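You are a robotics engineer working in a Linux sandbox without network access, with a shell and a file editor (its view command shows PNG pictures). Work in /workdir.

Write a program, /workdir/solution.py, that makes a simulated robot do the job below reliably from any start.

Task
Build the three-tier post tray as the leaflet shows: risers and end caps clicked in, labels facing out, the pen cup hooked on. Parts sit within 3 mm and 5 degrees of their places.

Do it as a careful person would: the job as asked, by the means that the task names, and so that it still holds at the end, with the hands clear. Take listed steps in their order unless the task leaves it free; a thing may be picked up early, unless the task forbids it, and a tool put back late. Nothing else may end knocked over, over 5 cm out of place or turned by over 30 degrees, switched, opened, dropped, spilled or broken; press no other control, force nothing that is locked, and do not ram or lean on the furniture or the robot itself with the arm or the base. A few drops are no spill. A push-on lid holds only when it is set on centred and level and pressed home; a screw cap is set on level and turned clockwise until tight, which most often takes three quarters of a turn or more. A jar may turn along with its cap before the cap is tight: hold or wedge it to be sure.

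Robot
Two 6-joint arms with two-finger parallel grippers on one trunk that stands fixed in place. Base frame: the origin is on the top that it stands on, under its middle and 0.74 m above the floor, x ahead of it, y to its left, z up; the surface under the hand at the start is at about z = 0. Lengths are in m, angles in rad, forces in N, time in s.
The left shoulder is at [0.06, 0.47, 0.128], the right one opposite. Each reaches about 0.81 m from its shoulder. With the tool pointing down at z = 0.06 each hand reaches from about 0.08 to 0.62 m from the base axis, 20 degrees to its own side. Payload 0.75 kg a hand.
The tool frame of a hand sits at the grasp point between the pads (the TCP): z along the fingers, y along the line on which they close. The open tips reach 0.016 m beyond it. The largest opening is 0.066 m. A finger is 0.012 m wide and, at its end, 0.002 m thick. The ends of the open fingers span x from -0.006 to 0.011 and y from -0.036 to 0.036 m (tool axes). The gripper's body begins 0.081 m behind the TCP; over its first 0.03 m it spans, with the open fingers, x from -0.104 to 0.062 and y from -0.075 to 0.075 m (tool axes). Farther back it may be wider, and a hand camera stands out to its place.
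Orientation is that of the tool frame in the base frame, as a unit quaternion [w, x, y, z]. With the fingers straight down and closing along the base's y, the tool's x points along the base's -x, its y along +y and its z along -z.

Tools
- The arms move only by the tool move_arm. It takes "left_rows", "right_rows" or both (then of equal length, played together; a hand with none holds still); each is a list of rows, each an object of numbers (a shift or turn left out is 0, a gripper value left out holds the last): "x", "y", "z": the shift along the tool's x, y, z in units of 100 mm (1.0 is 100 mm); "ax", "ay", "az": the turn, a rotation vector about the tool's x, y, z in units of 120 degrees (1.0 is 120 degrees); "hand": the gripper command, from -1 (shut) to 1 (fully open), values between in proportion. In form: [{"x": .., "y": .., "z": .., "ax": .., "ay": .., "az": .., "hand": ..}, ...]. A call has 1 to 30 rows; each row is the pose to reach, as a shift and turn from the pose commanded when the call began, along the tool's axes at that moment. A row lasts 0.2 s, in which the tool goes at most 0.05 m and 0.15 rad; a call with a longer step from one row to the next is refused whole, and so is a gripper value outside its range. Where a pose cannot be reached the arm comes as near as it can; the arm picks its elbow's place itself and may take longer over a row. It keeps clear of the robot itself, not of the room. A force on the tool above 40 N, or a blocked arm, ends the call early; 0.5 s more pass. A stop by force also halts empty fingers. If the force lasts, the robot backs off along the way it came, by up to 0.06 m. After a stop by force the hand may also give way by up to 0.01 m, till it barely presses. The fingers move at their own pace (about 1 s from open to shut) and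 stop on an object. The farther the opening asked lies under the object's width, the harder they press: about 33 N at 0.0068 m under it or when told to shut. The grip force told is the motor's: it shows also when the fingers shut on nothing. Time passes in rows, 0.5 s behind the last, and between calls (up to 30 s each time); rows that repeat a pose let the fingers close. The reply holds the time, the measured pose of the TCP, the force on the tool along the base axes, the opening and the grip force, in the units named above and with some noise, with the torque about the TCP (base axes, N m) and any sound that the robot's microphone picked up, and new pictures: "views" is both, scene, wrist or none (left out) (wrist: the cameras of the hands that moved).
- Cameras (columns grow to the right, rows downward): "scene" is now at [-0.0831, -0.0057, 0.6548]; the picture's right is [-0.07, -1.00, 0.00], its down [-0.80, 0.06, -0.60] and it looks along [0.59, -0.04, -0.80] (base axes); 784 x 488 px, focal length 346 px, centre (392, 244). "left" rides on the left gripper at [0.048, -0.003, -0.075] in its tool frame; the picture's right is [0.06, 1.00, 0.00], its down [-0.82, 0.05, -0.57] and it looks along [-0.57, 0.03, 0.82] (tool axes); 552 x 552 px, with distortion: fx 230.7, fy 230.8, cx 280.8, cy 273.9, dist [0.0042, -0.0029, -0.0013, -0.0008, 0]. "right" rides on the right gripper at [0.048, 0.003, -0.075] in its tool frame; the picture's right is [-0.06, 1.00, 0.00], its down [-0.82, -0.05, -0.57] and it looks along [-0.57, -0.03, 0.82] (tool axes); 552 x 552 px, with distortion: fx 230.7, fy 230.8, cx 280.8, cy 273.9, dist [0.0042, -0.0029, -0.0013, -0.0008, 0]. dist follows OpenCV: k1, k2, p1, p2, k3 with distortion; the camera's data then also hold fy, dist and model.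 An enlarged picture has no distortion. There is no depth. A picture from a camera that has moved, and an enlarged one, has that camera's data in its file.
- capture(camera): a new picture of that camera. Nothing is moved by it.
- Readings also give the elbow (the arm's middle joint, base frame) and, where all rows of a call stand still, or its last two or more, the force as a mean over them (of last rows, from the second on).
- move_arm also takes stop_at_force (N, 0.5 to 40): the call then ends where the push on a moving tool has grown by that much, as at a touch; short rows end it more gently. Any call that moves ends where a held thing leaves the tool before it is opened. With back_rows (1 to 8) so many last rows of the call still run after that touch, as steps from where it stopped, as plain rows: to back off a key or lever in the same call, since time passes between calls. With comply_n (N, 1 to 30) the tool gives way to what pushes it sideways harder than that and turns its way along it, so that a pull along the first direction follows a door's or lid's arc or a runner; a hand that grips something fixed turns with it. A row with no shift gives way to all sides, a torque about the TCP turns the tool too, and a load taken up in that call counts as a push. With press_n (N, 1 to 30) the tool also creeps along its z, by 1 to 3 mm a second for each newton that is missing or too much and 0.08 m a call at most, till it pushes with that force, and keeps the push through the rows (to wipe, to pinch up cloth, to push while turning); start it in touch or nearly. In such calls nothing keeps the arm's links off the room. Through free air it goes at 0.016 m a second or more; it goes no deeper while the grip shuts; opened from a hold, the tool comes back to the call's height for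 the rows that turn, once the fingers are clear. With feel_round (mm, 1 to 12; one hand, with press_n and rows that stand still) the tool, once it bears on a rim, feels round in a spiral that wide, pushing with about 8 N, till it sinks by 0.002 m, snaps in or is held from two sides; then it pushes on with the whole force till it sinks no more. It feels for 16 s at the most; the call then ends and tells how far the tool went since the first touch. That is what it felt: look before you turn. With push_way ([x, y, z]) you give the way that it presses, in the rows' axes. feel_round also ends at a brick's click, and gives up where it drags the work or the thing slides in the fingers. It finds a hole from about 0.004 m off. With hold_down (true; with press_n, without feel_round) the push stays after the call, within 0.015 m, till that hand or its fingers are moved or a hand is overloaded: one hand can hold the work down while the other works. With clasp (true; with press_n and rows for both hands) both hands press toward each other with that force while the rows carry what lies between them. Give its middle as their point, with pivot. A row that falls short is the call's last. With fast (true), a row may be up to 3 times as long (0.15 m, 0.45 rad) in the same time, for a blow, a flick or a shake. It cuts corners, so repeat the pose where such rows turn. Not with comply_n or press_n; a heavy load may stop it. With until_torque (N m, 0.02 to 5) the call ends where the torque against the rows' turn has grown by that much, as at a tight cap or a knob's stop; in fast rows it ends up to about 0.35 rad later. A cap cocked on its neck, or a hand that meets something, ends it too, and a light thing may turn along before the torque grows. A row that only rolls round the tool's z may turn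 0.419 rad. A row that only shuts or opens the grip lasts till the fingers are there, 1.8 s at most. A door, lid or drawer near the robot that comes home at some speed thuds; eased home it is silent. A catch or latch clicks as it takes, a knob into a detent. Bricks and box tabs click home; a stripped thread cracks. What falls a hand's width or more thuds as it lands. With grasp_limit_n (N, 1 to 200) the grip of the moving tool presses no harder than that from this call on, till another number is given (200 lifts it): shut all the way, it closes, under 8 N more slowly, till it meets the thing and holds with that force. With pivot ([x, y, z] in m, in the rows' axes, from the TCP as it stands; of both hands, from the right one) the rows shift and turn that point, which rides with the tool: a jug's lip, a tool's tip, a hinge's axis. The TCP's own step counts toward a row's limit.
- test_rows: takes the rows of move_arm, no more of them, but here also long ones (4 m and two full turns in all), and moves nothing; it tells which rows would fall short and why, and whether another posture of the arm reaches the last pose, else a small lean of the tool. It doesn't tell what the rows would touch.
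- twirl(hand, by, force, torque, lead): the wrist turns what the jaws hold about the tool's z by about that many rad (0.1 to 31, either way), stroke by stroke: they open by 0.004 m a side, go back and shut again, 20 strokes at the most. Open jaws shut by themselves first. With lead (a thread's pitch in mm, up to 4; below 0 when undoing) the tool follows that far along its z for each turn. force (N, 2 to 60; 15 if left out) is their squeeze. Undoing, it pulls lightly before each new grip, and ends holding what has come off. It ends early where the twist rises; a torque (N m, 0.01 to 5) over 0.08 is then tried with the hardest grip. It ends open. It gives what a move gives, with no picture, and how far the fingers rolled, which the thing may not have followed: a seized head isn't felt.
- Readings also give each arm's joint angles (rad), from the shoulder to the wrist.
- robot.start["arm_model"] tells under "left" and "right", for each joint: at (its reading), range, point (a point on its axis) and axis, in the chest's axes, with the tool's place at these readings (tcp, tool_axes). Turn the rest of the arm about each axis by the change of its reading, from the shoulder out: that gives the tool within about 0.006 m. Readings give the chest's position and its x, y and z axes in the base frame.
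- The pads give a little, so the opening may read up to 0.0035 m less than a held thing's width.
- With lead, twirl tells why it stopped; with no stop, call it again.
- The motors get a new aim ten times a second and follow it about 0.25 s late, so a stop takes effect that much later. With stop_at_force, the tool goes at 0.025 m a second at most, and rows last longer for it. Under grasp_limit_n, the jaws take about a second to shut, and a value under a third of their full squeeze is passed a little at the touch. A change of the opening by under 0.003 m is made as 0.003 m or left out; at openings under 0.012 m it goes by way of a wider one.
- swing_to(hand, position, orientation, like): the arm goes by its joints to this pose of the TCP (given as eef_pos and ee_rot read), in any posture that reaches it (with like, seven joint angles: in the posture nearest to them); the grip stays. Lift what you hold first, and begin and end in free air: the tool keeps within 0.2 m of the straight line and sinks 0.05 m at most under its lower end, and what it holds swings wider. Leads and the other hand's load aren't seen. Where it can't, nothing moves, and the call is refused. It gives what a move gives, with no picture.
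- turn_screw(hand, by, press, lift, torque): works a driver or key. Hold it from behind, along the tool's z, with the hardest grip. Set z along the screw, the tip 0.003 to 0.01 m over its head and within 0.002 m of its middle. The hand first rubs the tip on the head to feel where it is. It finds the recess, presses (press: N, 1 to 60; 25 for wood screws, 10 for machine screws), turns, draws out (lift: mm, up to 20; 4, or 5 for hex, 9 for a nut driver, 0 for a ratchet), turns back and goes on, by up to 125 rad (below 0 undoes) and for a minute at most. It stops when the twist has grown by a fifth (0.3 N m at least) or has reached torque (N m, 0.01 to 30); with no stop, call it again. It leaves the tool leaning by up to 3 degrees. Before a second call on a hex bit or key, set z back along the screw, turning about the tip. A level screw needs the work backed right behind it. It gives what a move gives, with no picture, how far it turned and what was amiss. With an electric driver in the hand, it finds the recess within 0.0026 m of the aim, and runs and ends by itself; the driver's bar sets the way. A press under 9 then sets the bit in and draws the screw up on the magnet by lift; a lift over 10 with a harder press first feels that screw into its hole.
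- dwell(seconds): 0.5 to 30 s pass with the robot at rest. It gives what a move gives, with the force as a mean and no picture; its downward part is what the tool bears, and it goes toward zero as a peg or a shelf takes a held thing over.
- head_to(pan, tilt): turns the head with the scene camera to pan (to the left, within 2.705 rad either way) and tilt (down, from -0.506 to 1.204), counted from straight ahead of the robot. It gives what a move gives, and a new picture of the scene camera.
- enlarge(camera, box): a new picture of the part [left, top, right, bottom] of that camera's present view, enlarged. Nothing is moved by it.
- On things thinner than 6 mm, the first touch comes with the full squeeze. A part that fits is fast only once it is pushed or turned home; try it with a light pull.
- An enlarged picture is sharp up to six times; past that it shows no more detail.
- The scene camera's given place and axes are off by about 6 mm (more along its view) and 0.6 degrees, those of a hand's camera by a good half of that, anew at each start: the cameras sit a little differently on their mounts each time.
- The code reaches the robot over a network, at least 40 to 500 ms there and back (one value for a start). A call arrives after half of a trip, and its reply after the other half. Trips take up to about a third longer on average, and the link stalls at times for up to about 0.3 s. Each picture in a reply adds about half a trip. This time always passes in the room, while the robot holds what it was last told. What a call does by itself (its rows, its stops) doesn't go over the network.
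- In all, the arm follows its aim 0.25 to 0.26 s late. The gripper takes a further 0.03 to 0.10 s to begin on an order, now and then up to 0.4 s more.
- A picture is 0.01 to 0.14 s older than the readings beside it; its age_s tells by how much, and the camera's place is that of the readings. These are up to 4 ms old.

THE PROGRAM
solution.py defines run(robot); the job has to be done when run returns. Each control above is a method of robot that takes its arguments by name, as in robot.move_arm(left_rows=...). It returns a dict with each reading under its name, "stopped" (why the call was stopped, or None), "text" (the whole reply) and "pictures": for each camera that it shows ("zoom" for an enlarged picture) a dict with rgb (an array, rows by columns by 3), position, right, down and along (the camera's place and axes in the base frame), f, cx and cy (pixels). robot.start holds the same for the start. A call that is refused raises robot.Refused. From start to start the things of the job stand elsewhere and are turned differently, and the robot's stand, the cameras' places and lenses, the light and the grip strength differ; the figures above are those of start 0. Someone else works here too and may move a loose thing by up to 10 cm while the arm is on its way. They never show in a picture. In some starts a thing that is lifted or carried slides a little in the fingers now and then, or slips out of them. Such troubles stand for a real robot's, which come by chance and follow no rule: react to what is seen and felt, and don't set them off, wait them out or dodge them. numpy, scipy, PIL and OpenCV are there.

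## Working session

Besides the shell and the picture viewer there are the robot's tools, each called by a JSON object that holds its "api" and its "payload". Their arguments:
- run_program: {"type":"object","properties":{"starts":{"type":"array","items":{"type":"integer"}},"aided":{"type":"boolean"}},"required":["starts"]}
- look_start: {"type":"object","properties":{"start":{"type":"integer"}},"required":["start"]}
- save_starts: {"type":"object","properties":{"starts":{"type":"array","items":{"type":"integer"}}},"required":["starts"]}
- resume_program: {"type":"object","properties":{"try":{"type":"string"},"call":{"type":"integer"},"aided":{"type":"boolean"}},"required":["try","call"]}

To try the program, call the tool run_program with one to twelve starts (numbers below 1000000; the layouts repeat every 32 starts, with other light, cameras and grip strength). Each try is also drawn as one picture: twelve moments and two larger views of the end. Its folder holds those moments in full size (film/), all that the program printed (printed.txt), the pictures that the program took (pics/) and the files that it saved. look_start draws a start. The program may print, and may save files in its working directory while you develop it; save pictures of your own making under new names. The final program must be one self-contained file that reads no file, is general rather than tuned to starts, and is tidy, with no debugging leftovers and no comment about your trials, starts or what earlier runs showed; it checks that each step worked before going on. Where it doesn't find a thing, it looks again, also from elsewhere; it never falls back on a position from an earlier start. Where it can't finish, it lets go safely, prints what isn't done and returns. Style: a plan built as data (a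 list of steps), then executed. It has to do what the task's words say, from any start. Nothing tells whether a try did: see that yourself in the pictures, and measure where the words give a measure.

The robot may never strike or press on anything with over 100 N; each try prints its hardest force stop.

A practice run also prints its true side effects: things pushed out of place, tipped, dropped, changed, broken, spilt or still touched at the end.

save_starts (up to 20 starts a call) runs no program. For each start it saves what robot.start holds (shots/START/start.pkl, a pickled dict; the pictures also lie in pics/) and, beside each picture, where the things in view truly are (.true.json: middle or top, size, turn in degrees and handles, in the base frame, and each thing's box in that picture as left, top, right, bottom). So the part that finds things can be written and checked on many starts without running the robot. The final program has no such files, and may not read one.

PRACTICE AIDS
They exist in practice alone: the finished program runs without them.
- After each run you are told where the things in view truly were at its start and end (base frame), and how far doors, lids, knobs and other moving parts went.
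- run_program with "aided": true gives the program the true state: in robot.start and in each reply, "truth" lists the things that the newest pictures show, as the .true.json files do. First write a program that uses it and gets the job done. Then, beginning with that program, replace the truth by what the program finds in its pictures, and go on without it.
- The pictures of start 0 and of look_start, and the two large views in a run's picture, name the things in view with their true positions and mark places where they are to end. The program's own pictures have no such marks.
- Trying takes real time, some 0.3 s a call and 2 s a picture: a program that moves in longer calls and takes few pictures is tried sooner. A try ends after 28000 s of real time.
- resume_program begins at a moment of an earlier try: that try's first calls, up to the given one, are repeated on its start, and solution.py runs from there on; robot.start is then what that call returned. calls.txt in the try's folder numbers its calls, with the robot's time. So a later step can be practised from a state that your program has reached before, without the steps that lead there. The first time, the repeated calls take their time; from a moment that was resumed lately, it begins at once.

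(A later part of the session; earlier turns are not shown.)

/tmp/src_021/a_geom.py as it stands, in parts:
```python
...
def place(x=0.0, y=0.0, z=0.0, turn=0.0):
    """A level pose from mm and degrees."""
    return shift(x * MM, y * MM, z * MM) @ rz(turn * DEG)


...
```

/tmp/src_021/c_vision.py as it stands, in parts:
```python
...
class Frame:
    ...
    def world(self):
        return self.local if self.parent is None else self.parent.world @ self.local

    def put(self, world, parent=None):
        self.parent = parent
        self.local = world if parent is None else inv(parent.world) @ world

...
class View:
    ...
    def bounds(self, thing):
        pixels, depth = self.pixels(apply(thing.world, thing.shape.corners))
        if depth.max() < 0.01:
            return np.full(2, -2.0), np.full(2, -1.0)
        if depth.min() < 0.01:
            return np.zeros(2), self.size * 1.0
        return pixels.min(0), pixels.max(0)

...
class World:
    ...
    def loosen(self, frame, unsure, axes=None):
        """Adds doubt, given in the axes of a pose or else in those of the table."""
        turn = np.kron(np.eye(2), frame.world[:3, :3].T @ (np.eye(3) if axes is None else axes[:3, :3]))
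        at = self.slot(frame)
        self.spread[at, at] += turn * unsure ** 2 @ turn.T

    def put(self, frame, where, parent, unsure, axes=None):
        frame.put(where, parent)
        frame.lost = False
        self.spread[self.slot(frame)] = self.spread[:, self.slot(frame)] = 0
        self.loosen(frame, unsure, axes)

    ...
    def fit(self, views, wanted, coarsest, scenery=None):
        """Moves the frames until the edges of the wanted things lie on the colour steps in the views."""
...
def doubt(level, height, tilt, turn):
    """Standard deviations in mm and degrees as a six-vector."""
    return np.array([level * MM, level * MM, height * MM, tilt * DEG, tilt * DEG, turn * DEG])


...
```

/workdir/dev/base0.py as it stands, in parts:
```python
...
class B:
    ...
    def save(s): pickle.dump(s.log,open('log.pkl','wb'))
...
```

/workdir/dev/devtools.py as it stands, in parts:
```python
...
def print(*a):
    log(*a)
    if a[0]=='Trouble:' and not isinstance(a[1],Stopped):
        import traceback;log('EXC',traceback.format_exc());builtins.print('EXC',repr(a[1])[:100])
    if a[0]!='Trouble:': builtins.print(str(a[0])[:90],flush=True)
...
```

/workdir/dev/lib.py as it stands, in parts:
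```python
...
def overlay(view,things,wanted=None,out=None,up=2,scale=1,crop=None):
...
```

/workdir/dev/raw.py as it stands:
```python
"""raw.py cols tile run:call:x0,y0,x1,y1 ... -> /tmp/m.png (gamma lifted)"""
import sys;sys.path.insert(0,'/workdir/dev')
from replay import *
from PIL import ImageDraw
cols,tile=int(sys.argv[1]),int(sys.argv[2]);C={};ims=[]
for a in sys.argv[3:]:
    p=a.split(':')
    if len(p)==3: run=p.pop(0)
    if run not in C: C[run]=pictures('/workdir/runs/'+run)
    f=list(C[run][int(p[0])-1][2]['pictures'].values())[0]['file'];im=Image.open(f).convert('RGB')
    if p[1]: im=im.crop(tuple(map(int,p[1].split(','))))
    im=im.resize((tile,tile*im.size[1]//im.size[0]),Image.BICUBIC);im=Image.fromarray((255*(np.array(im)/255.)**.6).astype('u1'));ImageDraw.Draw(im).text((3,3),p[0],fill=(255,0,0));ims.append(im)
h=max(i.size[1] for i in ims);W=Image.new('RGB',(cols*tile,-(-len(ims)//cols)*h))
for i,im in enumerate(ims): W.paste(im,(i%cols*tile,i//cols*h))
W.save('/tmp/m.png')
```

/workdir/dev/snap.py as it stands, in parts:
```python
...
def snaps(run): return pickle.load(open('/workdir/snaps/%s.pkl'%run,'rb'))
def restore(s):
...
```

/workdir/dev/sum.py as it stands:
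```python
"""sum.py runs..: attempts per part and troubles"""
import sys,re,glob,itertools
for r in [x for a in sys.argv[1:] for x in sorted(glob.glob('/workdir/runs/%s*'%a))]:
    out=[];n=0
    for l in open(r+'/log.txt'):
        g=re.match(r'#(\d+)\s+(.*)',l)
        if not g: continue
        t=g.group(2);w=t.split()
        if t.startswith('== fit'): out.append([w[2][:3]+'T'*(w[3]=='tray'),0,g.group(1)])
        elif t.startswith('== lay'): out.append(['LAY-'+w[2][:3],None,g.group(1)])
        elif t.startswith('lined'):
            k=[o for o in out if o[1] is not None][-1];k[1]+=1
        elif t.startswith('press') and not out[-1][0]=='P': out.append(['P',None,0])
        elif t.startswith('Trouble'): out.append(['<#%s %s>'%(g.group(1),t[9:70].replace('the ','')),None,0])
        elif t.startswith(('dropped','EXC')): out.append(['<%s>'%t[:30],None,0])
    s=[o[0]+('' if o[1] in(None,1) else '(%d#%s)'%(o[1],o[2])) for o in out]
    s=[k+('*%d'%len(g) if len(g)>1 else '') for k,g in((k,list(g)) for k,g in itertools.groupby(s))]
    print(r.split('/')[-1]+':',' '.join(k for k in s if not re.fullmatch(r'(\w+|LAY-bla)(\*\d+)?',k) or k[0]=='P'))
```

{"api": "run_program", "payload": {"starts": [13,19,44,8,11,27,29,15]}}

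```text
start 13: the program ran to its end; ended at 1277 s after 867 calls; force stops 0; side effects: none; picture: runs/021_start13/film.png
truly, at the start (base frame, m): black bottom tray middle [0.235, 0.091, 0.018], turned 86.0 degrees; blue middle tray middle [0.362, 0.397, 0.016], turned -90.0 degrees; orange top tray middle [0.44, -0.268, 0.016], turned 77.0 degrees; green label middle [0.181, -0.381, 0.014], turned 34.0 degrees; yellow label middle [0.089, -0.297, 0.014], turned 155.0 degrees; red label middle [0.081, -0.188, 0.014], turned 75.0 degrees; white divider middle [0.208, -0.2, 0.027], turned 0.0 degrees; white divider middle [0.239, -0.2, 0.027], turned 0.0 degrees; grey pen cup middle [0.478, -0.054, 0.035], turned 112.0 degrees; silver riser middle [0.233, 0.523, 0.044], turned -90.0 degrees; silver riser middle [0.233, 0.478, 0.044], turned -90.0 degrees; silver riser middle [0.233, 0.433, 0.044], turned -90.0 degrees; silver riser middle [0.233, 0.388, 0.044], turned -90.0 degrees; silver riser middle [0.233, 0.343, 0.044], turned -90.0 degrees; silver riser middle [0.233, 0.298, 0.044], turned -90.0 degrees; silver riser middle [0.185, 0.523, 0.044], turned -90.0 degrees
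truly, at the end (base frame, m): black bottom tray middle [0.261, 0.054, 0.018], turned -25.0 degrees; blue middle tray middle [0.261, 0.054, 0.106], turned -25.0 degrees; orange top tray middle [0.261, 0.054, 0.193], turned -25.0 degrees; green label middle [0.228, -0.017, 0.025], turned -25.0 degrees; yellow label middle [0.227, -0.017, 0.112], turned -25.0 degrees; red label middle [0.227, -0.017, 0.199], turned -25.0 degrees; white divider middle [0.295, 0.039, 0.203], turned -25.0 degrees; white divider middle [0.228, 0.07, 0.203], turned -25.0 degrees; grey pen cup middle [0.38, -0.001, 0.176], turned -25.0 degrees; silver riser middle [0.345, -0.053, 0.15], turned 117.0 degrees; silver riser middle [0.124, 0.05, 0.063], turned 33.0 degrees; silver riser middle [0.177, 0.162, 0.063], turned 50.0 degrees; silver riser middle [0.345, -0.054, 0.063], turned 155.0 degrees; silver riser middle [0.176, 0.162, 0.15], turned -174.0 degrees; silver riser middle [0.124, 0.05, 0.15], turned -160.0 degrees; black end cap middle [0.177, 0.162, 0.211], turned -176.0 degrees
The post tray is built.

start 19: the program ran to its end; ended at 1379 s after 988 calls; force stops 0; side effects: none; picture: runs/021_start19/film.png
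truly, at the start (base frame, m): black bottom tray middle [0.279, 0.061, 0.018], turned -6.0 degrees; blue middle tray middle [0.406, 0.337, 0.016], turned -84.0 degrees; orange top tray middle [0.514, -0.247, 0.016], turned 16.0 degrees; green label middle [0.196, -0.131, 0.014], turned -96.0 degrees; yellow label middle [0.221, -0.453, 0.004], turned 4.0 degrees; red label middle [0.194, -0.277, 0.014], turned 71.0 degrees; white divider middle [0.258, -0.3, 0.027], turned 0.0 degrees; white divider middle [0.289, -0.3, 0.027], turned 0.0 degrees; grey pen cup middle [0.494, -0.087, 0.035], turned 165.0 degrees; silver riser middle [0.283, 0.423, 0.044], turned -90.0 degrees; silver riser middle [0.283, 0.378, 0.044], turned -90.0 degrees; silver riser middle [0.283, 0.333, 0.044], turned -90.0 degrees; silver riser middle [0.283, 0.288, 0.044], turned -90.0 degrees; silver riser middle [0.283, 0.243, 0.044], turned -90.0 degrees; silver riser middle [0.283, 0.198, 0.044], turned -90.0 degrees; silver riser middle [0.235, 0.423, 0.044], turned -90.0 degrees
truly, at the end (base frame, m): black bottom tray middle [0.268, 0.029, 0.018], turned -19.0 degrees; blue middle tray middle [0.268, 0.03, 0.106], turned -19.0 degrees; orange top tray middle [0.267, 0.031, 0.193], turned -19.0 degrees; green label middle [0.242, -0.044, 0.025], turned -19.0 degrees; yellow label middle [0.243, -0.044, 0.112], turned -19.0 degrees; red label middle [0.244, -0.044, 0.199], turned -19.0 degrees; white divider middle [0.302, 0.019, 0.203], turned -19.0 degrees; white divider middle [0.232, 0.043, 0.203], turned -19.0 degrees; grey pen cup middle [0.391, -0.012, 0.176], turned -19.0 degrees; silver riser middle [0.132, 0.012, 0.15], turned 101.0 degrees; silver riser middle [0.132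, 0.011, 0.063], turned 68.0 degrees; silver riser middle [0.173, 0.128, 0.063], turned 55.0 degrees; silver riser middle [0.404, 0.048, 0.063], turned 176.0 degrees; silver riser middle [0.363, -0.069, 0.063], turned 161.0 degrees; silver riser middle [0.173, 0.129, 0.15], turned 131.0 degrees; silver riser middle [0.363, -0.069, 0.15], turned 147.0 degrees
The post tray is built.

start 44: the program ran to its end; ended at 1125 s after 828 calls; force stops 0; side effects: none; picture: runs/021_start44/film.png
truly, at the start (base frame, m): black bottom tray middle [0.287, 0.048, 0.018], turned -91.0 degrees; blue middle tray middle [0.37, 0.362, 0.016], turned -93.0 degrees; orange top tray middle [0.457, -0.297, 0.016], turned 167.0 degrees; green label middle [0.11, -0.089, 0.014], turned -31.0 degrees; yellow label middle [0.087, -0.35, 0.014], turned -157.0 degrees; red label middle [0.462, -0.057, 0.014], turned -61.0 degrees; white divider middle [0.208, -0.25, 0.027], turned 0.0 degrees; white divider middle [0.239, -0.25, 0.027], turned 0.0 degrees; grey pen cup middle [0.423, 0.131, 0.035], turned -151.0 degrees; silver riser middle [0.233, 0.473, 0.044], turned -90.0 degrees; silver riser middle [0.233, 0.428, 0.044], turned -90.0 degrees; silver riser middle [0.233, 0.383, 0.044], turned -90.0 degrees; silver riser middle [0.233, 0.338, 0.044], turned -90.0 degrees; silver riser middle [0.233, 0.293, 0.044], turned -90.0 degrees; silver riser middle [0.233, 0.248, 0.044], turned -90.0 degrees; silver riser middle [0.185, 0.473, 0.044], turned -90.0 degrees
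truly, at the end (base frame, m): black bottom tray middle [0.265, 0.037, 0.018], turned -25.0 degrees; blue middle tray middle [0.265, 0.038, 0.106], turned -25.0 degrees; orange top tray middle [0.265, 0.038, 0.193], turned -25.0 degrees; green label middle [0.232, -0.034, 0.025], turned -24.0 degrees; yellow label middle [0.231, -0.033, 0.112], turned -25.0 degrees; red label middle [0.231, -0.032, 0.199], turned -25.0 degrees; white divider middle [0.298, 0.023, 0.203], turned -25.0 degrees; white divider middle [0.231, 0.055, 0.203], turned -25.0 degrees; grey pen cup middle [0.384, -0.016, 0.176], turned -25.0 degrees; silver riser middle [0.35, -0.07, 0.15], turned 121.0 degrees; silver riser middle [0.129, 0.032, 0.063], turned 48.0 degrees; silver riser middle [0.181, 0.144, 0.063], turned -130.0 degrees; silver riser middle [0.35, -0.071, 0.063], turned 171.0 degrees; silver riser middle [0.128, 0.033, 0.15], turned -175.0 degrees; silver riser middle [0.18, 0.145, 0.15], turned -145.0 degrees; black end cap middle [0.18, 0.146, 0.211], turned 110.0 degrees
The post tray is built.

start 8: the program ran to its end; ended at 1086 s after 839 calls; force stops 0; side effects: none; picture: runs/021_start8/film.png
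truly, at the start (base frame, m): black bottom tray middle [0.238, -0.053, 0.018], turned -177.0 degrees; blue middle tray middle [0.405, 0.313, 0.016], turned -87.0 degrees; orange top tray middle [0.496, -0.333, 0.016], turned 153.0 degrees; green label middle [0.187, -0.512, 0.014], turned 72.0 degrees; yellow label middle [0.501, -0.143, 0.014], turned 38.0 degrees; red label middle [0.164, -0.283, 0.014], turned 74.0 degrees; white divider middle [0.258, -0.35, 0.027], turned 0.0 degrees; white divider middle [0.289, -0.35, 0.027], turned 0.0 degrees; grey pen cup middle [0.45, -0.011, 0.035], turned -96.0 degrees; silver riser middle [0.283, 0.373, 0.044], turned -90.0 degrees; silver riser middle [0.283, 0.328, 0.044], turned -90.0 degrees; silver riser middle [0.283, 0.283, 0.044], turned -90.0 degrees; silver riser middle [0.283, 0.238, 0.044], turned -90.0 degrees; silver riser middle [0.283, 0.193, 0.044], turned -90.0 degrees; silver riser middle [0.283, 0.148, 0.044], turned -90.0 degrees; silver riser middle [0.235, 0.373, 0.044], turned -90.0 degrees
truly, at the end (base frame, m): black bottom tray middle [0.263, 0.007, 0.018], turned -15.0 degrees; blue middle tray middle [0.263, 0.007, 0.106], turned -15.0 degrees; orange top tray middle [0.263, 0.008, 0.193], turned -14.0 degrees; green label middle [0.242, -0.069, 0.025], turned -14.0 degrees; yellow label middle [0.244, -0.069, 0.112], turned -15.0 degrees; red label middle [0.245, -0.068, 0.199], turned -15.0 degrees; white divider middle [0.3, 0.0, 0.203], turned -15.0 degrees; white divider middle [0.228, 0.017, 0.203], turned -14.0 degrees; grey pen cup middle [0.39, -0.024, 0.176], turned -14.0 degrees; silver riser middle [0.366, -0.083, 0.15], turned -30.0 degrees; silver riser middle [0.129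, -0.023, 0.063], turned 76.0 degrees; silver riser middle [0.161, 0.097, 0.063], turned 74.0 degrees; silver riser middle [0.365, -0.084, 0.063], turned -179.0 degrees; silver riser middle [0.161, 0.098, 0.15], turned -75.0 degrees; silver riser middle [0.13, -0.022, 0.15], turned -60.0 degrees; black end cap middle [0.13, -0.021, 0.211], turned -45.0 degrees
The post tray is built.

start 11: the program ran to its end; ended at 1072 s after 837 calls; force stops 0; side effects: none; picture: runs/021_start11/film.png
truly, at the start (base frame, m): black bottom tray middle [0.296, -0.046, 0.018], turned -89.0 degrees; blue middle tray middle [0.422, 0.247, 0.016], turned -89.0 degrees; orange top tray middle [0.527, -0.367, 0.016], turned 131.0 degrees; green label middle [0.139, -0.24, 0.014], turned -62.0 degrees; yellow label middle [0.194, -0.346, 0.014], turned 111.0 degrees; red label middle [0.165, -0.112, 0.014], turned 42.0 degrees; white divider middle [0.258, -0.35, 0.027], turned 0.0 degrees; white divider middle [0.289, -0.35, 0.027], turned 0.0 degrees; grey pen cup middle [0.446, -0.123, 0.035], turned -164.0 degrees; silver riser middle [0.283, 0.373, 0.044], turned -90.0 degrees; silver riser middle [0.283, 0.328, 0.044], turned -90.0 degrees; silver riser middle [0.283, 0.283, 0.044], turned -90.0 degrees; silver riser middle [0.283, 0.238, 0.044], turned -90.0 degrees; silver riser middle [0.283, 0.193, 0.044], turned -90.0 degrees; silver riser middle [0.283, 0.148, 0.044], turned -90.0 degrees; silver riser middle [0.235, 0.373, 0.044], turned -90.0 degrees
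truly, at the end (base frame, m): black bottom tray middle [0.266, 0.01, 0.018], turned -14.0 degrees; blue middle tray middle [0.266, 0.011, 0.106], turned -14.0 degrees; orange top tray middle [0.266, 0.012, 0.193], turned -14.0 degrees; green label middle [0.248, -0.066, 0.025], turned -14.0 degrees; yellow label middle [0.246, -0.064, 0.112], turned -14.0 degrees; red label middle [0.247, -0.064, 0.199], turned -14.0 degrees; white divider middle [0.302, 0.003, 0.203], turned 166.0 degrees; white divider middle [0.23, 0.021, 0.203], turned -14.0 degrees; grey pen cup middle [0.393, -0.021, 0.176], turned -14.0 degrees; silver riser middle [0.133, -0.019, 0.15], turned 104.0 degrees; silver riser middle [0.133, -0.019, 0.063], turned 91.0 degrees; silver riser middle [0.164, 0.101, 0.063], turned -139.0 degrees; silver riser middle [0.369, -0.08, 0.063], turned -179.0 degrees; silver riser middle [0.164, 0.102, 0.15], turned 151.0 degrees; black end cap middle [0.163, 0.102, 0.211], turned 151.0 degrees; black end cap middle [0.399, 0.042, 0.211], turned -179.0 degrees
The post tray is built.

start 27: the program ran to its end; ended at 1170 s after 865 calls; force stops 0; side effects: none; picture: runs/021_start27/film.png
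truly, at the start (base frame, m): black bottom tray middle [0.284, 0.042, 0.018], turned -80.0 degrees; blue middle tray middle [0.414, 0.401, 0.016], turned -91.0 degrees; orange top tray middle [0.536, -0.224, 0.016], turned 10.0 degrees; green label middle [0.31, -0.156, 0.014], turned -92.0 degrees; yellow label middle [0.227, -0.392, 0.014], turned 9.0 degrees; red label middle [0.174, -0.326, 0.014], turned -13.0 degrees; white divider middle [0.258, -0.25, 0.027], turned 0.0 degrees; white divider middle [0.289, -0.25, 0.027], turned 0.0 degrees; grey pen cup middle [0.456, -0.007, 0.035], turned 80.0 degrees; silver riser middle [0.283, 0.473, 0.044], turned -90.0 degrees; silver riser middle [0.283, 0.428, 0.044], turned -90.0 degrees; silver riser middle [0.283, 0.383, 0.044], turned -90.0 degrees; silver riser middle [0.283, 0.338, 0.044], turned -90.0 degrees; silver riser middle [0.283, 0.293, 0.044], turned -90.0 degrees; silver riser middle [0.283, 0.248, 0.044], turned -90.0 degrees; silver riser middle [0.235, 0.473, 0.044], turned -90.0 degrees
truly, at the end (base frame, m): black bottom tray middle [0.257, 0.043, 0.018], turned -24.0 degrees; blue middle tray middle [0.258, 0.043, 0.106], turned -24.0 degrees; orange top tray middle [0.258, 0.043, 0.193], turned -24.0 degrees; green label middle [0.226, -0.029, 0.025], turned -24.0 degrees; yellow label middle [0.226, -0.029, 0.112], turned -24.0 degrees; red label middle [0.227, -0.029, 0.199], turned -24.0 degrees; white divider middle [0.292, 0.029, 0.203], turned -24.0 degrees; white divider middle [0.224, 0.058, 0.203], turned -24.0 degrees; grey pen cup middle [0.378, -0.009, 0.176], turned -24.0 degrees; silver riser middle [0.172, 0.149, 0.15], turned 85.0 degrees; silver riser middle [0.344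, -0.063, 0.15], turned 98.0 degrees; silver riser middle [0.12, 0.036, 0.063], turned 40.0 degrees; silver riser middle [0.171, 0.149, 0.063], turned -145.0 degrees; silver riser middle [0.344, -0.063, 0.063], turned 157.0 degrees; silver riser middle [0.121, 0.036, 0.15], turned 92.0 degrees; black end cap middle [0.173, 0.15, 0.211], turned 139.0 degrees
The post tray is built.

start 29: the program ran to its end; ended at 1064 s after 869 calls; force stops 0; side effects: none; picture: runs/021_start29/film.png
truly, at the start (base frame, m): black bottom tray middle [0.29, -0.026, 0.018], turned -94.0 degrees; blue middle tray middle [0.422, 0.299, 0.016], turned -89.0 degrees; orange top tray middle [0.497, -0.322, 0.016], turned -152.0 degrees; green label middle [0.235, -0.526, 0.014], turned 92.0 degrees; yellow label middle [0.15, -0.044, 0.014], turned -165.0 degrees; red label middle [0.185, -0.241, 0.014], turned 12.0 degrees; white divider middle [0.258, -0.35, 0.027], turned 0.0 degrees; white divider middle [0.289, -0.35, 0.027], turned 0.0 degrees; grey pen cup middle [0.435, -0.034, 0.035], turned -101.0 degrees; silver riser middle [0.283, 0.373, 0.044], turned -90.0 degrees; silver riser middle [0.283, 0.328, 0.044], turned -90.0 degrees; silver riser middle [0.283, 0.283, 0.044], turned -90.0 degrees; silver riser middle [0.283, 0.238, 0.044], turned -90.0 degrees; silver riser middle [0.283, 0.193, 0.044], turned -90.0 degrees; silver riser middle [0.283, 0.148, 0.044], turned -90.0 degrees; silver riser middle [0.235, 0.373, 0.044], turned -90.0 degrees
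truly, at the end (base frame, m): black bottom tray middle [0.261, -0.004, 0.018], turned -16.0 degrees; blue middle tray middle [0.26, -0.003, 0.106], turned -16.0 degrees; orange top tray middle [0.26, -0.003, 0.193], turned -16.0 degrees; green label middle [0.241, -0.079, 0.025], turned -16.0 degrees; yellow label middle [0.239, -0.079, 0.112], turned -16.0 degrees; red label middle [0.24, -0.078, 0.199], turned -16.0 degrees; white divider middle [0.295, -0.013, 0.203], turned -16.0 degrees; white divider middle [0.224, 0.007, 0.203], turned -16.0 degrees; grey pen cup middle [0.386, -0.038, 0.176], turned -16.0 degrees; silver riser middle [0.361, -0.096, 0.15], turned -31.0 degrees; silver riser middle [0.126, -0.031, 0.063], turned 74.0 degrees; silver riser middle [0.16, 0.089, 0.063], turned 74.0 degrees; silver riser middle [0.395, 0.022, 0.063], turned 119.0 degrees; silver riser middle [0.361, -0.097, 0.063], turned 179.0 degrees; silver riser middle [0.16, 0.09, 0.15], turned -91.0 degrees; silver riser middle [0.126, -0.03, 0.15], turned -61.0 degrees
The post tray is built.

start 15: the program ran to its end; ended at 1562 s after 878 calls; force stops 0; side effects: none; picture: runs/021_start15/film.png
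truly, at the start (base frame, m): black bottom tray middle [0.293, 0.006, 0.018], turned -98.0 degrees; blue middle tray middle [0.399, 0.316, 0.016], turned -88.0 degrees; orange top tray middle [0.558, -0.174, 0.016], turned -166.0 degrees; green label middle [0.182, -0.351, 0.014], turned 149.0 degrees; yellow label middle [0.162, -0.191, 0.014], turned 75.0 degrees; red label middle [0.189, -0.175, 0.004], turned 71.0 degrees; white divider middle [0.258, -0.3, 0.027], turned 0.0 degrees; white divider middle [0.289, -0.3, 0.027], turned 0.0 degrees; grey pen cup middle [0.453, 0.026, 0.035], turned -83.0 degrees; silver riser middle [0.283, 0.423, 0.044], turned -90.0 degrees; silver riser middle [0.283, 0.378, 0.044], turned -90.0 degrees; silver riser middle [0.283, 0.333, 0.044], turned -90.0 degrees; silver riser middle [0.283, 0.288, 0.044], turned -90.0 degrees; silver riser middle [0.283, 0.243, 0.044], turned -90.0 degrees; silver riser middle [0.283, 0.198, 0.044], turned -90.0 degrees; silver riser middle [0.235, 0.423, 0.044], turned -90.0 degrees
truly, at the end (base frame, m): black bottom tray middle [0.246, 0.028, 0.018], turned -25.0 degrees; blue middle tray middle [0.247, 0.028, 0.106], turned -25.0 degrees; orange top tray middle [0.247, 0.029, 0.193], turned -25.0 degrees; green label middle [0.212, -0.042, 0.025], turned -25.0 degrees; yellow label middle [0.213, -0.042, 0.112], turned -25.0 degrees; red label middle [0.215, -0.042, 0.199], turned -25.0 degrees; white divider middle [0.281, 0.014, 0.203], turned -25.0 degrees; white divider middle [0.214, 0.046, 0.203], turned -25.0 degrees; grey pen cup middle [0.463, -0.042, 0.035], turned -84.0 degrees; silver riser middle [0.11, 0.024, 0.15], turned 109.0 degrees; silver riser middle [0.109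, 0.024, 0.063], turned 64.0 degrees; silver riser middle [0.162, 0.136, 0.063], turned -130.0 degrees; silver riser middle [0.33, -0.08, 0.063], turned -175.0 degrees; silver riser middle [0.163, 0.137, 0.15], turned 140.0 degrees; black end cap middle [0.384, 0.033, 0.211], turned 170.0 degrees; black end cap middle [0.331, -0.079, 0.211], turned 155.0 degrees
Not done: pen cup on the orange tray
```

```bash
cd /workdir && python3 dev/sum.py 021 | cut -c1-520; grep -n "cup\|site" runs/021_start15/log.txt | grep -v "guess" | cut -c1-150 | head -20
```

```text
021_start11: ris(2#161) P ris(2#411) LAY-pen pen(2#640) P
021_start13: bluT(0#222) <#224 blue tray is not where it was> ris(2#265) oraT(0#421) <#433 right arm stopped: stopped in row 7 (right hand): hel> <dropped orange tray 0.0> LAY-pen end(0#659) <#671 left arm stopped: stopped in row 22 (left hand): held> <dropped end cap 4 0.0> end(2#746) LAY-end <#797 hand does not get to end cap 4> LAY-end
021_start15: ris(2#130) bluT(2#229) ris(2#272) ris(2#316) P yel(2#428) LAY-red <#522 right arm stopped: stopped in row 1 (right hand): hel> <dropped red label 0.0> LAY-red*2 pen(0#704) <#706 pen cup is not where it was> <#725 no hand gets at pen cup>*3 <#878 no hand gets at pen cup>*3
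021_start19: P P P P ris(2#419) P LAY-yel*3 oraT(0#573) <#585 right arm stopped: stopped in row 5 (right hand): hel> <dropped orange tray 0.0> LAY-pen P
021_start27: LAY-end P ris(2#376) P ris(2#427) end(0#800) <#812 no room for hand where end cap 4 goes>
021_start29: LAY-pen LAY-yel ris(2#249) div(2#578) div(3#622)
021_start44: LAY-end ris(2#184) LAY-yel div(4#574)
021_start8: LAY-pen ris(2#151) P LAY-gre red(4#543)
40:#13 found pen cup True [464.3 19.5 2.4 -0.1 0.0 -82.9]
103:#45 site [-10.0 -10.0 0.0] 0.3172 0.0459
650:#704 == fit pen cup left [-3.8 24.5 69.0 0.0 151.4 0.0] 0.022 2.8189
652:#706 Trouble: the pen cup is not where it was
653:#712 confirm pen cup 0.0 0.0
654:#712 confirm pen cup 0.0 0.0
655:#716 confirm pen cup 276.7203 0.0034
656:#716 confirm pen cup 290.8003 0.0589
687:#723 confirm pen cup 254.3343 0.0
688:#723 confirm pen cup 246.8987 0.0047
705:#725 found pen cup True [469.6 -47.4 68.3 -132.6 120.0 0.3]
706:#725 Trouble: no hand gets at the pen cup
707:#725 Trouble: no hand gets at the pen cup
708:#725 Trouble: no hand gets at the pen cup
709:#725 #### step pen cup False
828:#878 Trouble: no hand gets at the pen cup
829:#878 Trouble: no hand gets at the pen cup
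830:#878 Trouble: no hand gets at the pen cup
831:#878 #### step pen cup False
832:#878 Not done: pen cup on the orange tray
```

View /workdir/runs/021_start15/film.png

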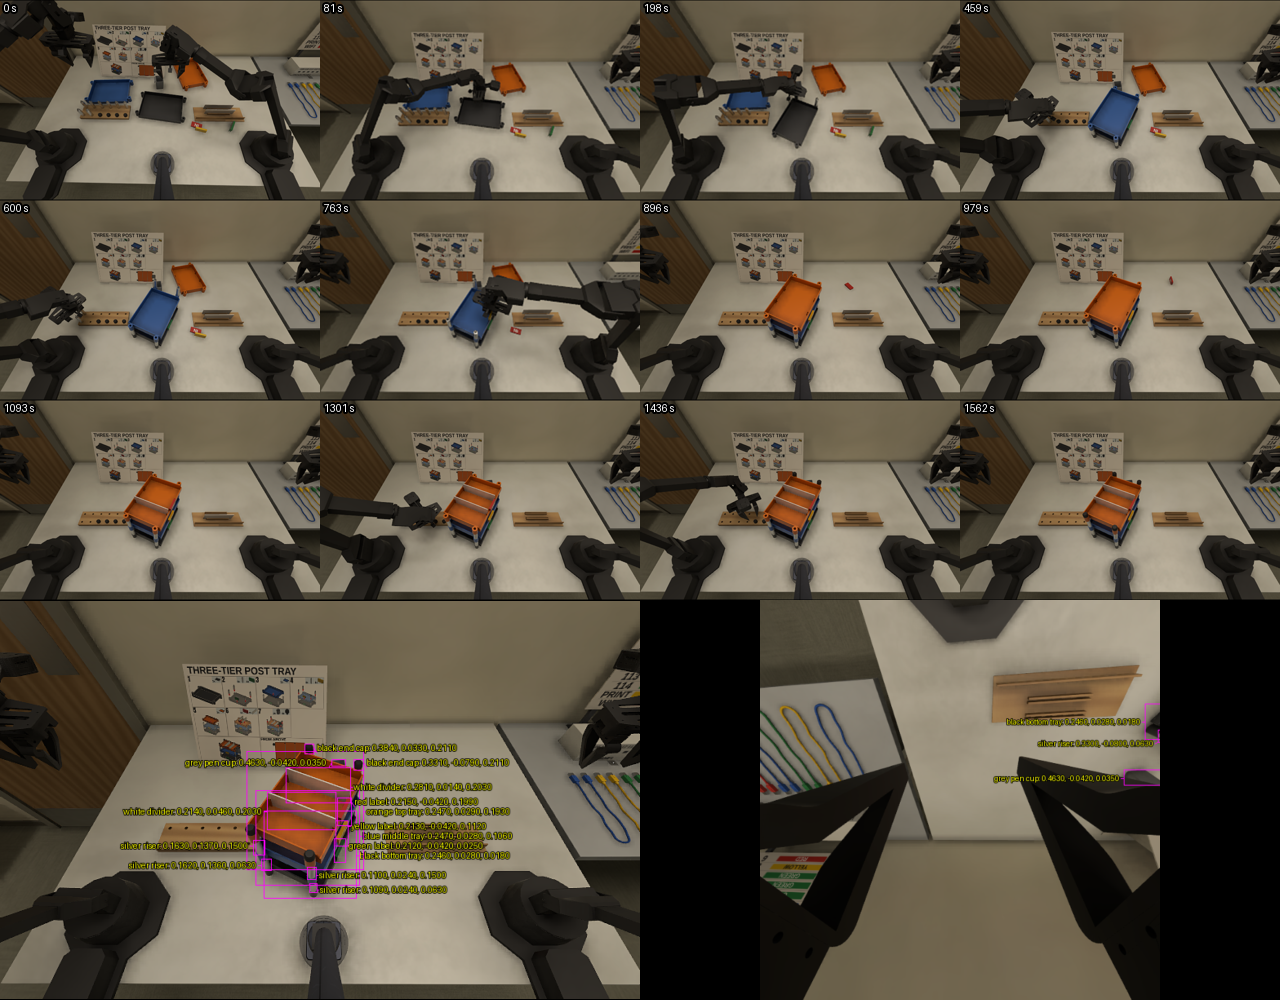

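```bash
cd /workdir && sed -n 651,705p runs/021_start15/log.txt | cut -c1-110 | awk '!/guess/ || $NF>0.72'; python3 dev/raw.py 4 390 021_start15:706: 715: 717: 718: 719: 722: 724: 725:
```

```text
#706   look 136.0732 0.0441 0.0441 [19.4 3.7 29.0 0.1 0.0 -0.1]
#706 Trouble: the pen cup is not where it was
#712 confirm pen cup 0.0 0.0
#712 confirm pen cup 0.0 0.0
#716 confirm pen cup 276.7203 0.0034
#716 confirm pen cup 290.8003 0.0589
#717    guess pen cup [476.6 -71.8 21.3] 100 90 cover 0.71 due 145 share 0.07 merit 0.79
#717    guess pen cup [468.6 5.3 25.5] 180 90 cover 0.67 due 145 share 0.07 merit 0.75
#717    guess pen cup [467.8 -24.9 70.0] 180 180 cover 0.62 due 111 share 0.09 merit 0.73
#718    guess pen cup [486.0 -84.1 21.3] 110 90 cover 0.81 due 132 share 0.11 merit 0.94
#718    guess pen cup [471.0 -42.6 70.0] 10 180 cover 0.81 due 116 share 0.17 merit 1.00
#718    guess pen cup [467.2 -39.2 70.0] 100 180 cover 0.80 due 95 share 0.24 merit 1.06
#718    guess pen cup [466.7 -40.5 0.0] -80 0 cover 0.80 due 133 share 0.20 merit 1.03
#718    guess pen cup [471.0 -42.6 0.0] 10 0 cover 0.80 due 143 share 0.12 merit 0.93
#718    guess pen cup [467.6 -38.1 0.0] 100 0 cover 0.79 due 152 share 0.14 merit 0.95
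#718    guess pen cup [469.9 -40.4 70.0] -160 180 cover 0.79 due 130 share 0.11 merit 0.92
#718    guess pen cup [465.5 -12.3 23.4] 100 83 cover 0.79 due 111 share 0.08 merit 0.88
#718    guess pen cup [468.4 -44.5 70.0] -80 180 cover 0.79 due 124 share 0.25 merit 1.07
#718    guess pen cup [461.8 -14.5 21.3] -70 90 cover 0.77 due 114 share 0.09 merit 0.87
#718    guess pen cup [466.1 -41.3 0.0] -170 0 cover 0.77 due 152 share 0.19 merit 0.99
#718    guess pen cup [462.6 -11.3 25.5] -170 90 cover 0.76 due 106 share 0.07 merit 0.83
#718    guess pen cup [461.2 -13.5 25.5] 20 90 cover 0.76 due 130 share 0.07 merit 0.84
#718    guess pen cup [477.8 -81.8 23.4] -80 83 cover 0.72 due 148 share 0.08 merit 0.82
#718    guess pen cup [473.1 -84.1 25.5] 0 90 cover 0.72 due 131 share 0.10 merit 0.84
#718    guess pen cup [487.8 -81.0 25.5] 20 90 cover 0.72 due 165 share 0.04 merit 0.76
#718    guess pen cup [493.1 -77.5 25.5] -150 90 cover 0.69 due 162 share 0.07 merit 0.77
#723 confirm pen cup 254.3343 0.0
#723 confirm pen cup 246.8987 0.0047
#724    guess pen cup [469.2 -47.7 70.0] -80 180 cover 0.89 due 98 share 0.37 merit 1.29
#724    guess pen cup [471.5 -47.4 0.0] 10 0 cover 0.87 due 222 share 0.11 merit 1.01
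#724    guess pen cup [470.3 -47.5 70.0] -170 180 cover 0.86 due 125 share 0.19 merit 1.08
#724    guess pen cup [468.1 -45.4 0.0] 90 0 cover 0.85 due 229 share 0.28 merit 1.19
#724    guess pen cup [470.0 -46.3 70.0] 100 180 cover 0.85 due 128 share 0.29 merit 1.18
#724    guess pen cup [467.0 -49.1 0.0] -170 0 cover 0.83 due 227 share 0.17 merit 1.04
#724    guess pen cup [468.2 -51.4 0.0] -80 0 cover 0.83 due 234 share 0.36 merit 1.27
#724    guess pen cup [470.2 -47.0 70.0] 10 180 cover 0.82 due 142 share 0.10 merit 0.94
#724    guess pen cup [501.6 -40.6 21.3] -170 90 cover 0.70 due 136 share 0.26 merit 0.99
#724    guess pen cup [432.3 -53.8 23.4] -170 83 cover 0.68 due 138 share 0.15 merit 0.85
#724    guess pen cup [432.6 -52.7 21.3] 10 90 cover 0.66 due 162 share 0.23 merit 0.93
#724    guess pen cup [428.7 -47.3 25.5] -90 90 cover 0.65 due 182 share 0.15 merit 0.82
#724    guess pen cup [467.5 -10.2 21.3] -80 90 cover 0.64 due 176 share 0.20 merit 0.89
#724    guess pen cup [513.0 -38.9 25.5] -80 90 cover 0.63 due 189 share 0.12 merit 0.77
#724    guess pen cup [513.8 -43.2 25.5] 90 90 cover 0.63 due 159 share 0.15 merit 0.81
#724    guess pen cup [478.4 -79.9 23.4] -80 83 cover 0.62 due 173 share 0.20 merit 0.87
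#725 found pen cup True [469.6 -47.4 68.3 -132.6 120.0 0.3]Traceback (most recent call last):
  File "/workdir/dev/raw.py", line 10, in <module>
    f=list(C[run][int(p[0])-1][2]['pictures'].values())[0]['file'];im=Image.open(f).convert('RGB')
      ~~~~~~~~~~~~~~~~~~~~~~~~~~~~~~~~~~~~~~~~~~~~~~~~~^^^
IndexError: list index out of range
```

View /tmp/m.png

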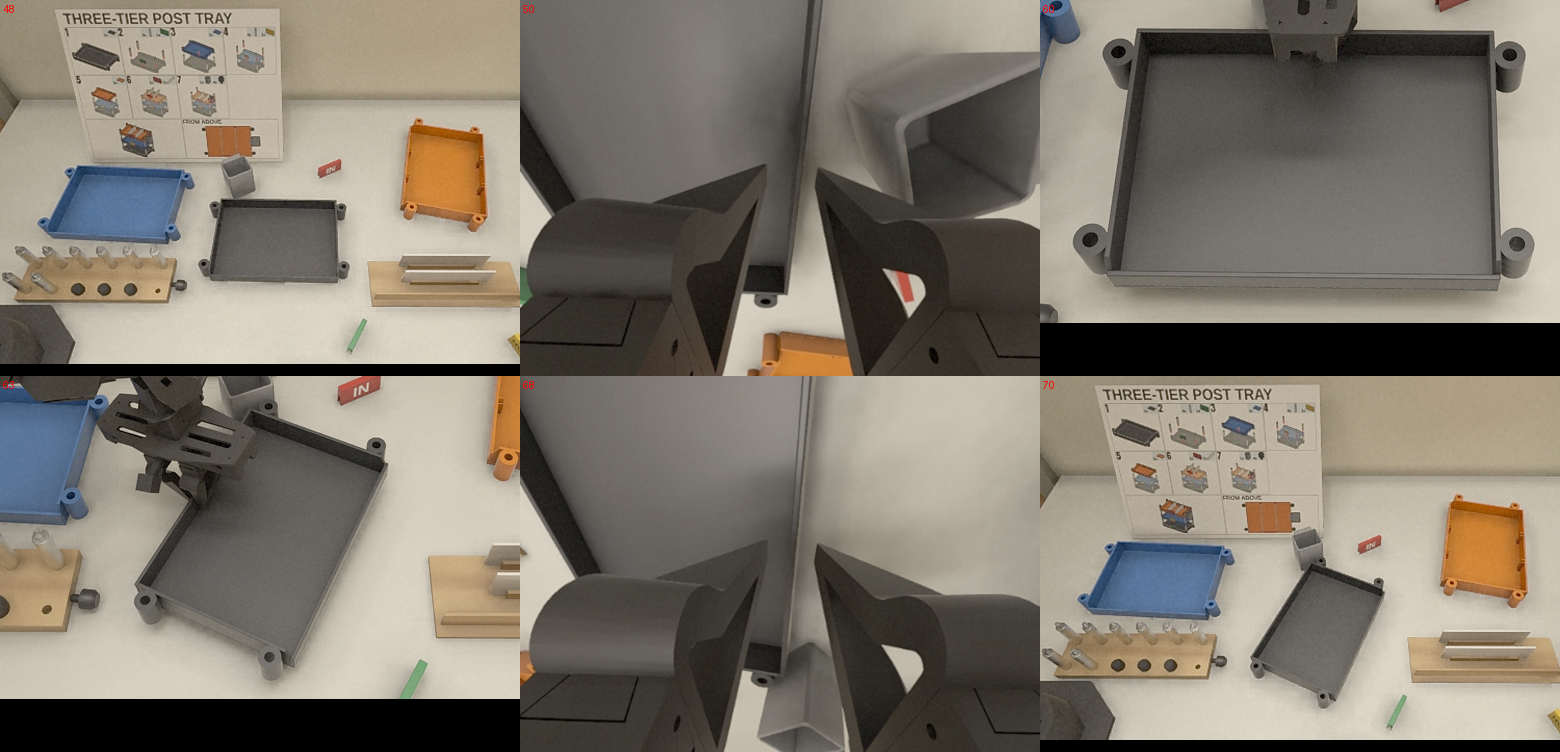

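```bash
cd /workdir && sed -n 712,726p runs/021_start15/calls.txt | cut -c1-30 | tr '\n' ';'; python3 dev/raw.py 3 500 021_start15:706: 715: 718: 722: 724: ; cp /tmp/m.png /tmp/m1.png; ls runs/021_start15/ov07[12]* ; python3 - <<'E'
from PIL import Image
import glob
m=Image.open('/tmp/m1.png');f=sorted(glob.glob('/workdir/runs/021_start15/ov0724*'))[-1]
m.paste(Image.open(f).resize((500,500)),(1000,500));m.save('/tmp/m.png')
E
```

```text
712 1236.9 s enlarge;713 1239.0 s enlarge;714 1243.2 s move_arm;715 1243.8 s capture;716 1244.7 s enlarge;717 1246.0 s enlarge;718 1247.7 s enlarge;719 1249.4 s enlarge;720 1253.7 s move_arm;721 1258.0 s move_arm;722 1258.4 s capture;723 1259.4 s enlarge;724 1261.0 s enlarge;725 1266.5 s move_arm;726 1299.7 s move_arm;runs/021_start15/ov0712_0.jpg
runs/021_start15/ov0715_0.jpg
runs/021_start15/ov0716_0.jpg
runs/021_start15/ov0722_0.jpg
runs/021_start15/ov0723_0.jpg
runs/021_start15/ov0724_0.jpg
runs/021_start15/ov0725_0.jpg
runs/021_start15/ov0727_0.jpg
```

View /tmp/m.png

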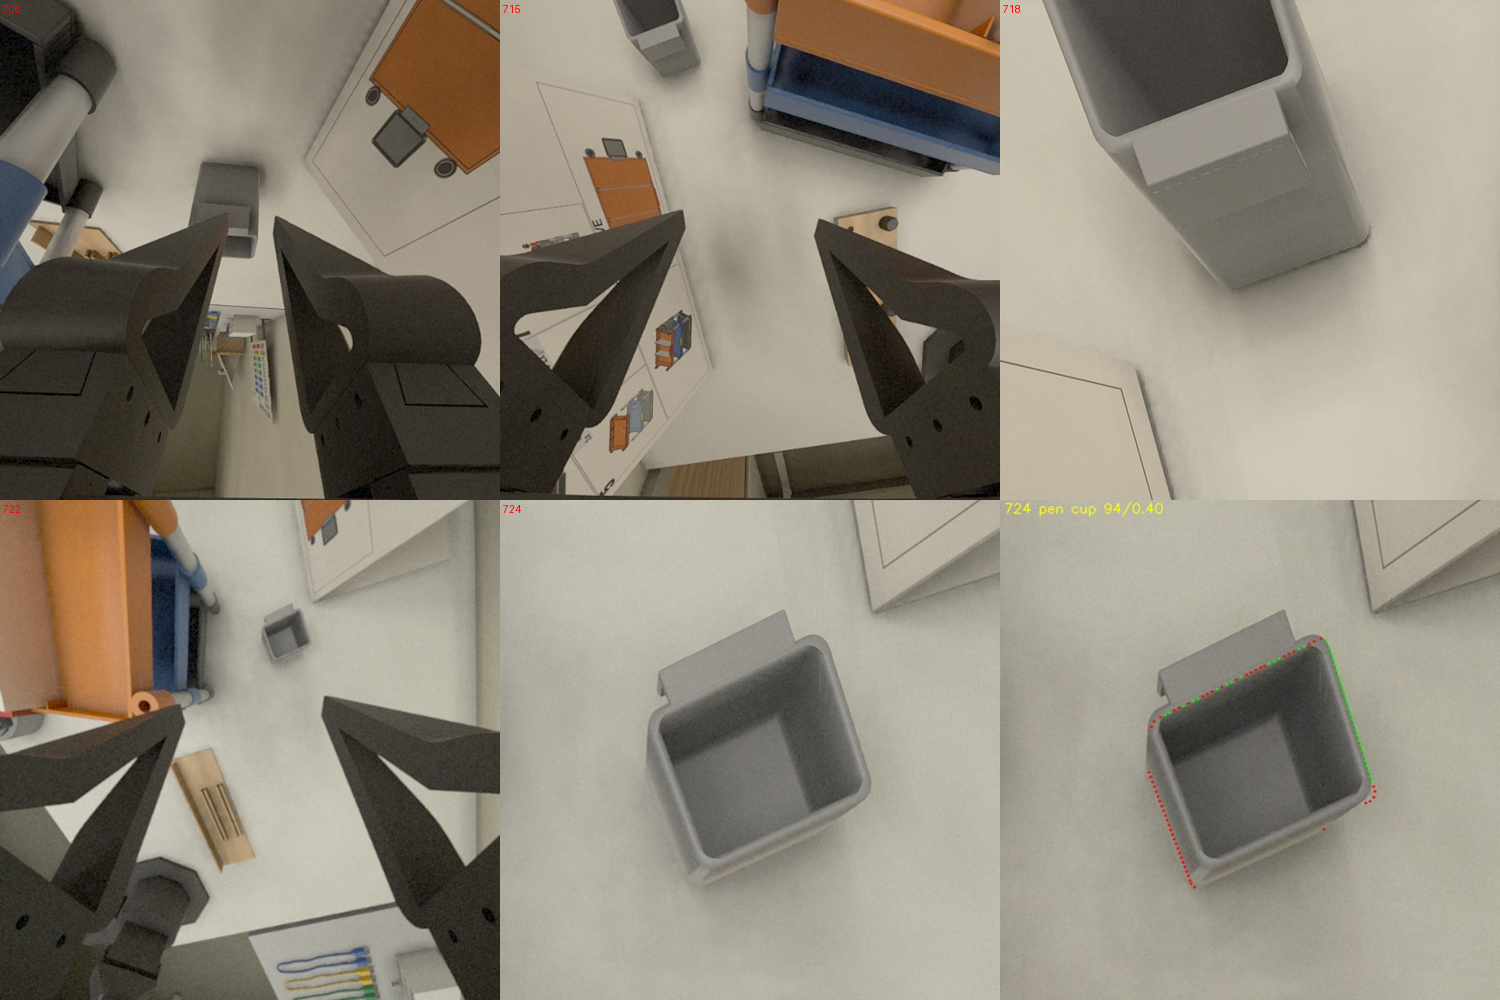

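```bash
cd /workdir && export OMP_NUM_THREADS=1; (for r in 021_start13 021_start8 021_start11 021_start27 021_start29 020_start9 020_start16 020_start22 019_start33; do python3 dev/replay.py runs/$r 32; done) > /tmp/r1.txt 2>&1 & python3 dev/replay.py runs/021_start15 726; wait; cat /tmp/r1.txt
```

```text
runs/021_start15 726 344 145 s
runs/021_start13 32 25 7 s
runs/021_start8 32 25 6 s
runs/021_start11 32 25 7 s
runs/021_start27 32 26 9 s
runs/021_start29 32 25 6 s
runs/020_start9 32 25 7 s
runs/020_start16 32 26 8 s
runs/020_start22 32 25 7 s
runs/019_start33 32 25 7 s
```

```bash
cd /workdir/dev && cat > mkcup.py <<'E'
from snap import *
out=[]
for f in sorted(glob.glob('/workdir/snaps/0*.pkl')):
    run=os.path.basename(f)[:-4]
    for s in snaps(run):
        if s['focus'] and s['names'][s['focus'][0]]=='pen cup': out.append(dict(s,run=run))
pickle.dump(out,open('/workdir/snaps/cup.pkl','wb'))
import collections;print(collections.Counter(s['caller'] for s in out))
E
python3 mkcup.py; cat > t36.py <<'E'
from snap import *
from PIL import Image
ims=[]
for s in [s for s in snaps('cup') if s['caller']=='search'][int(sys.argv[1])::int(sys.argv[2])]:
    c,views,focus=restore(s);p=focus[0]
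    if s['run']=='021_start15' and s['n']>700: p.put(place(468.2,-51.4,0,-80));c.world.loosen(p,doubt(5,2,1,5))
    r=c.fit(views,focus);v=views[0];lo,hi=v.bounds(p);m=(lo+hi)/2;h=(hi-lo).max()/2+4
    im=Image.fromarray(overlay(v,c.world,up=3)).crop(tuple((np.r_[m-h,m+h]*3).astype(int))).resize((500,500),Image.LANCZOS);ims.append(np.array(im));print(s['run'],np.round(r,2))
ims=(ims+[ims[0]*0]*6)[:6]
Image.fromarray(np.vstack([np.hstack(ims[:3]),np.hstack(ims[3:])])).save('/tmp/m.png')
E
python3 t36.py 4 3
```

```text
Counter({'observe': 60, 'look': 37, 'search': 20, 'confirm': 14, 'watch': 10, 'pinpoint': 6})
020_start13 [[181.13   0.66]]
020_start19 [[182.5    0.71]]
020_start44 [[202.89   0.62]]
021_start11 [[198.79   0.65]]
021_start15 [[202.77   0.39]]
021_start8 [[161.56   0.74]]
```

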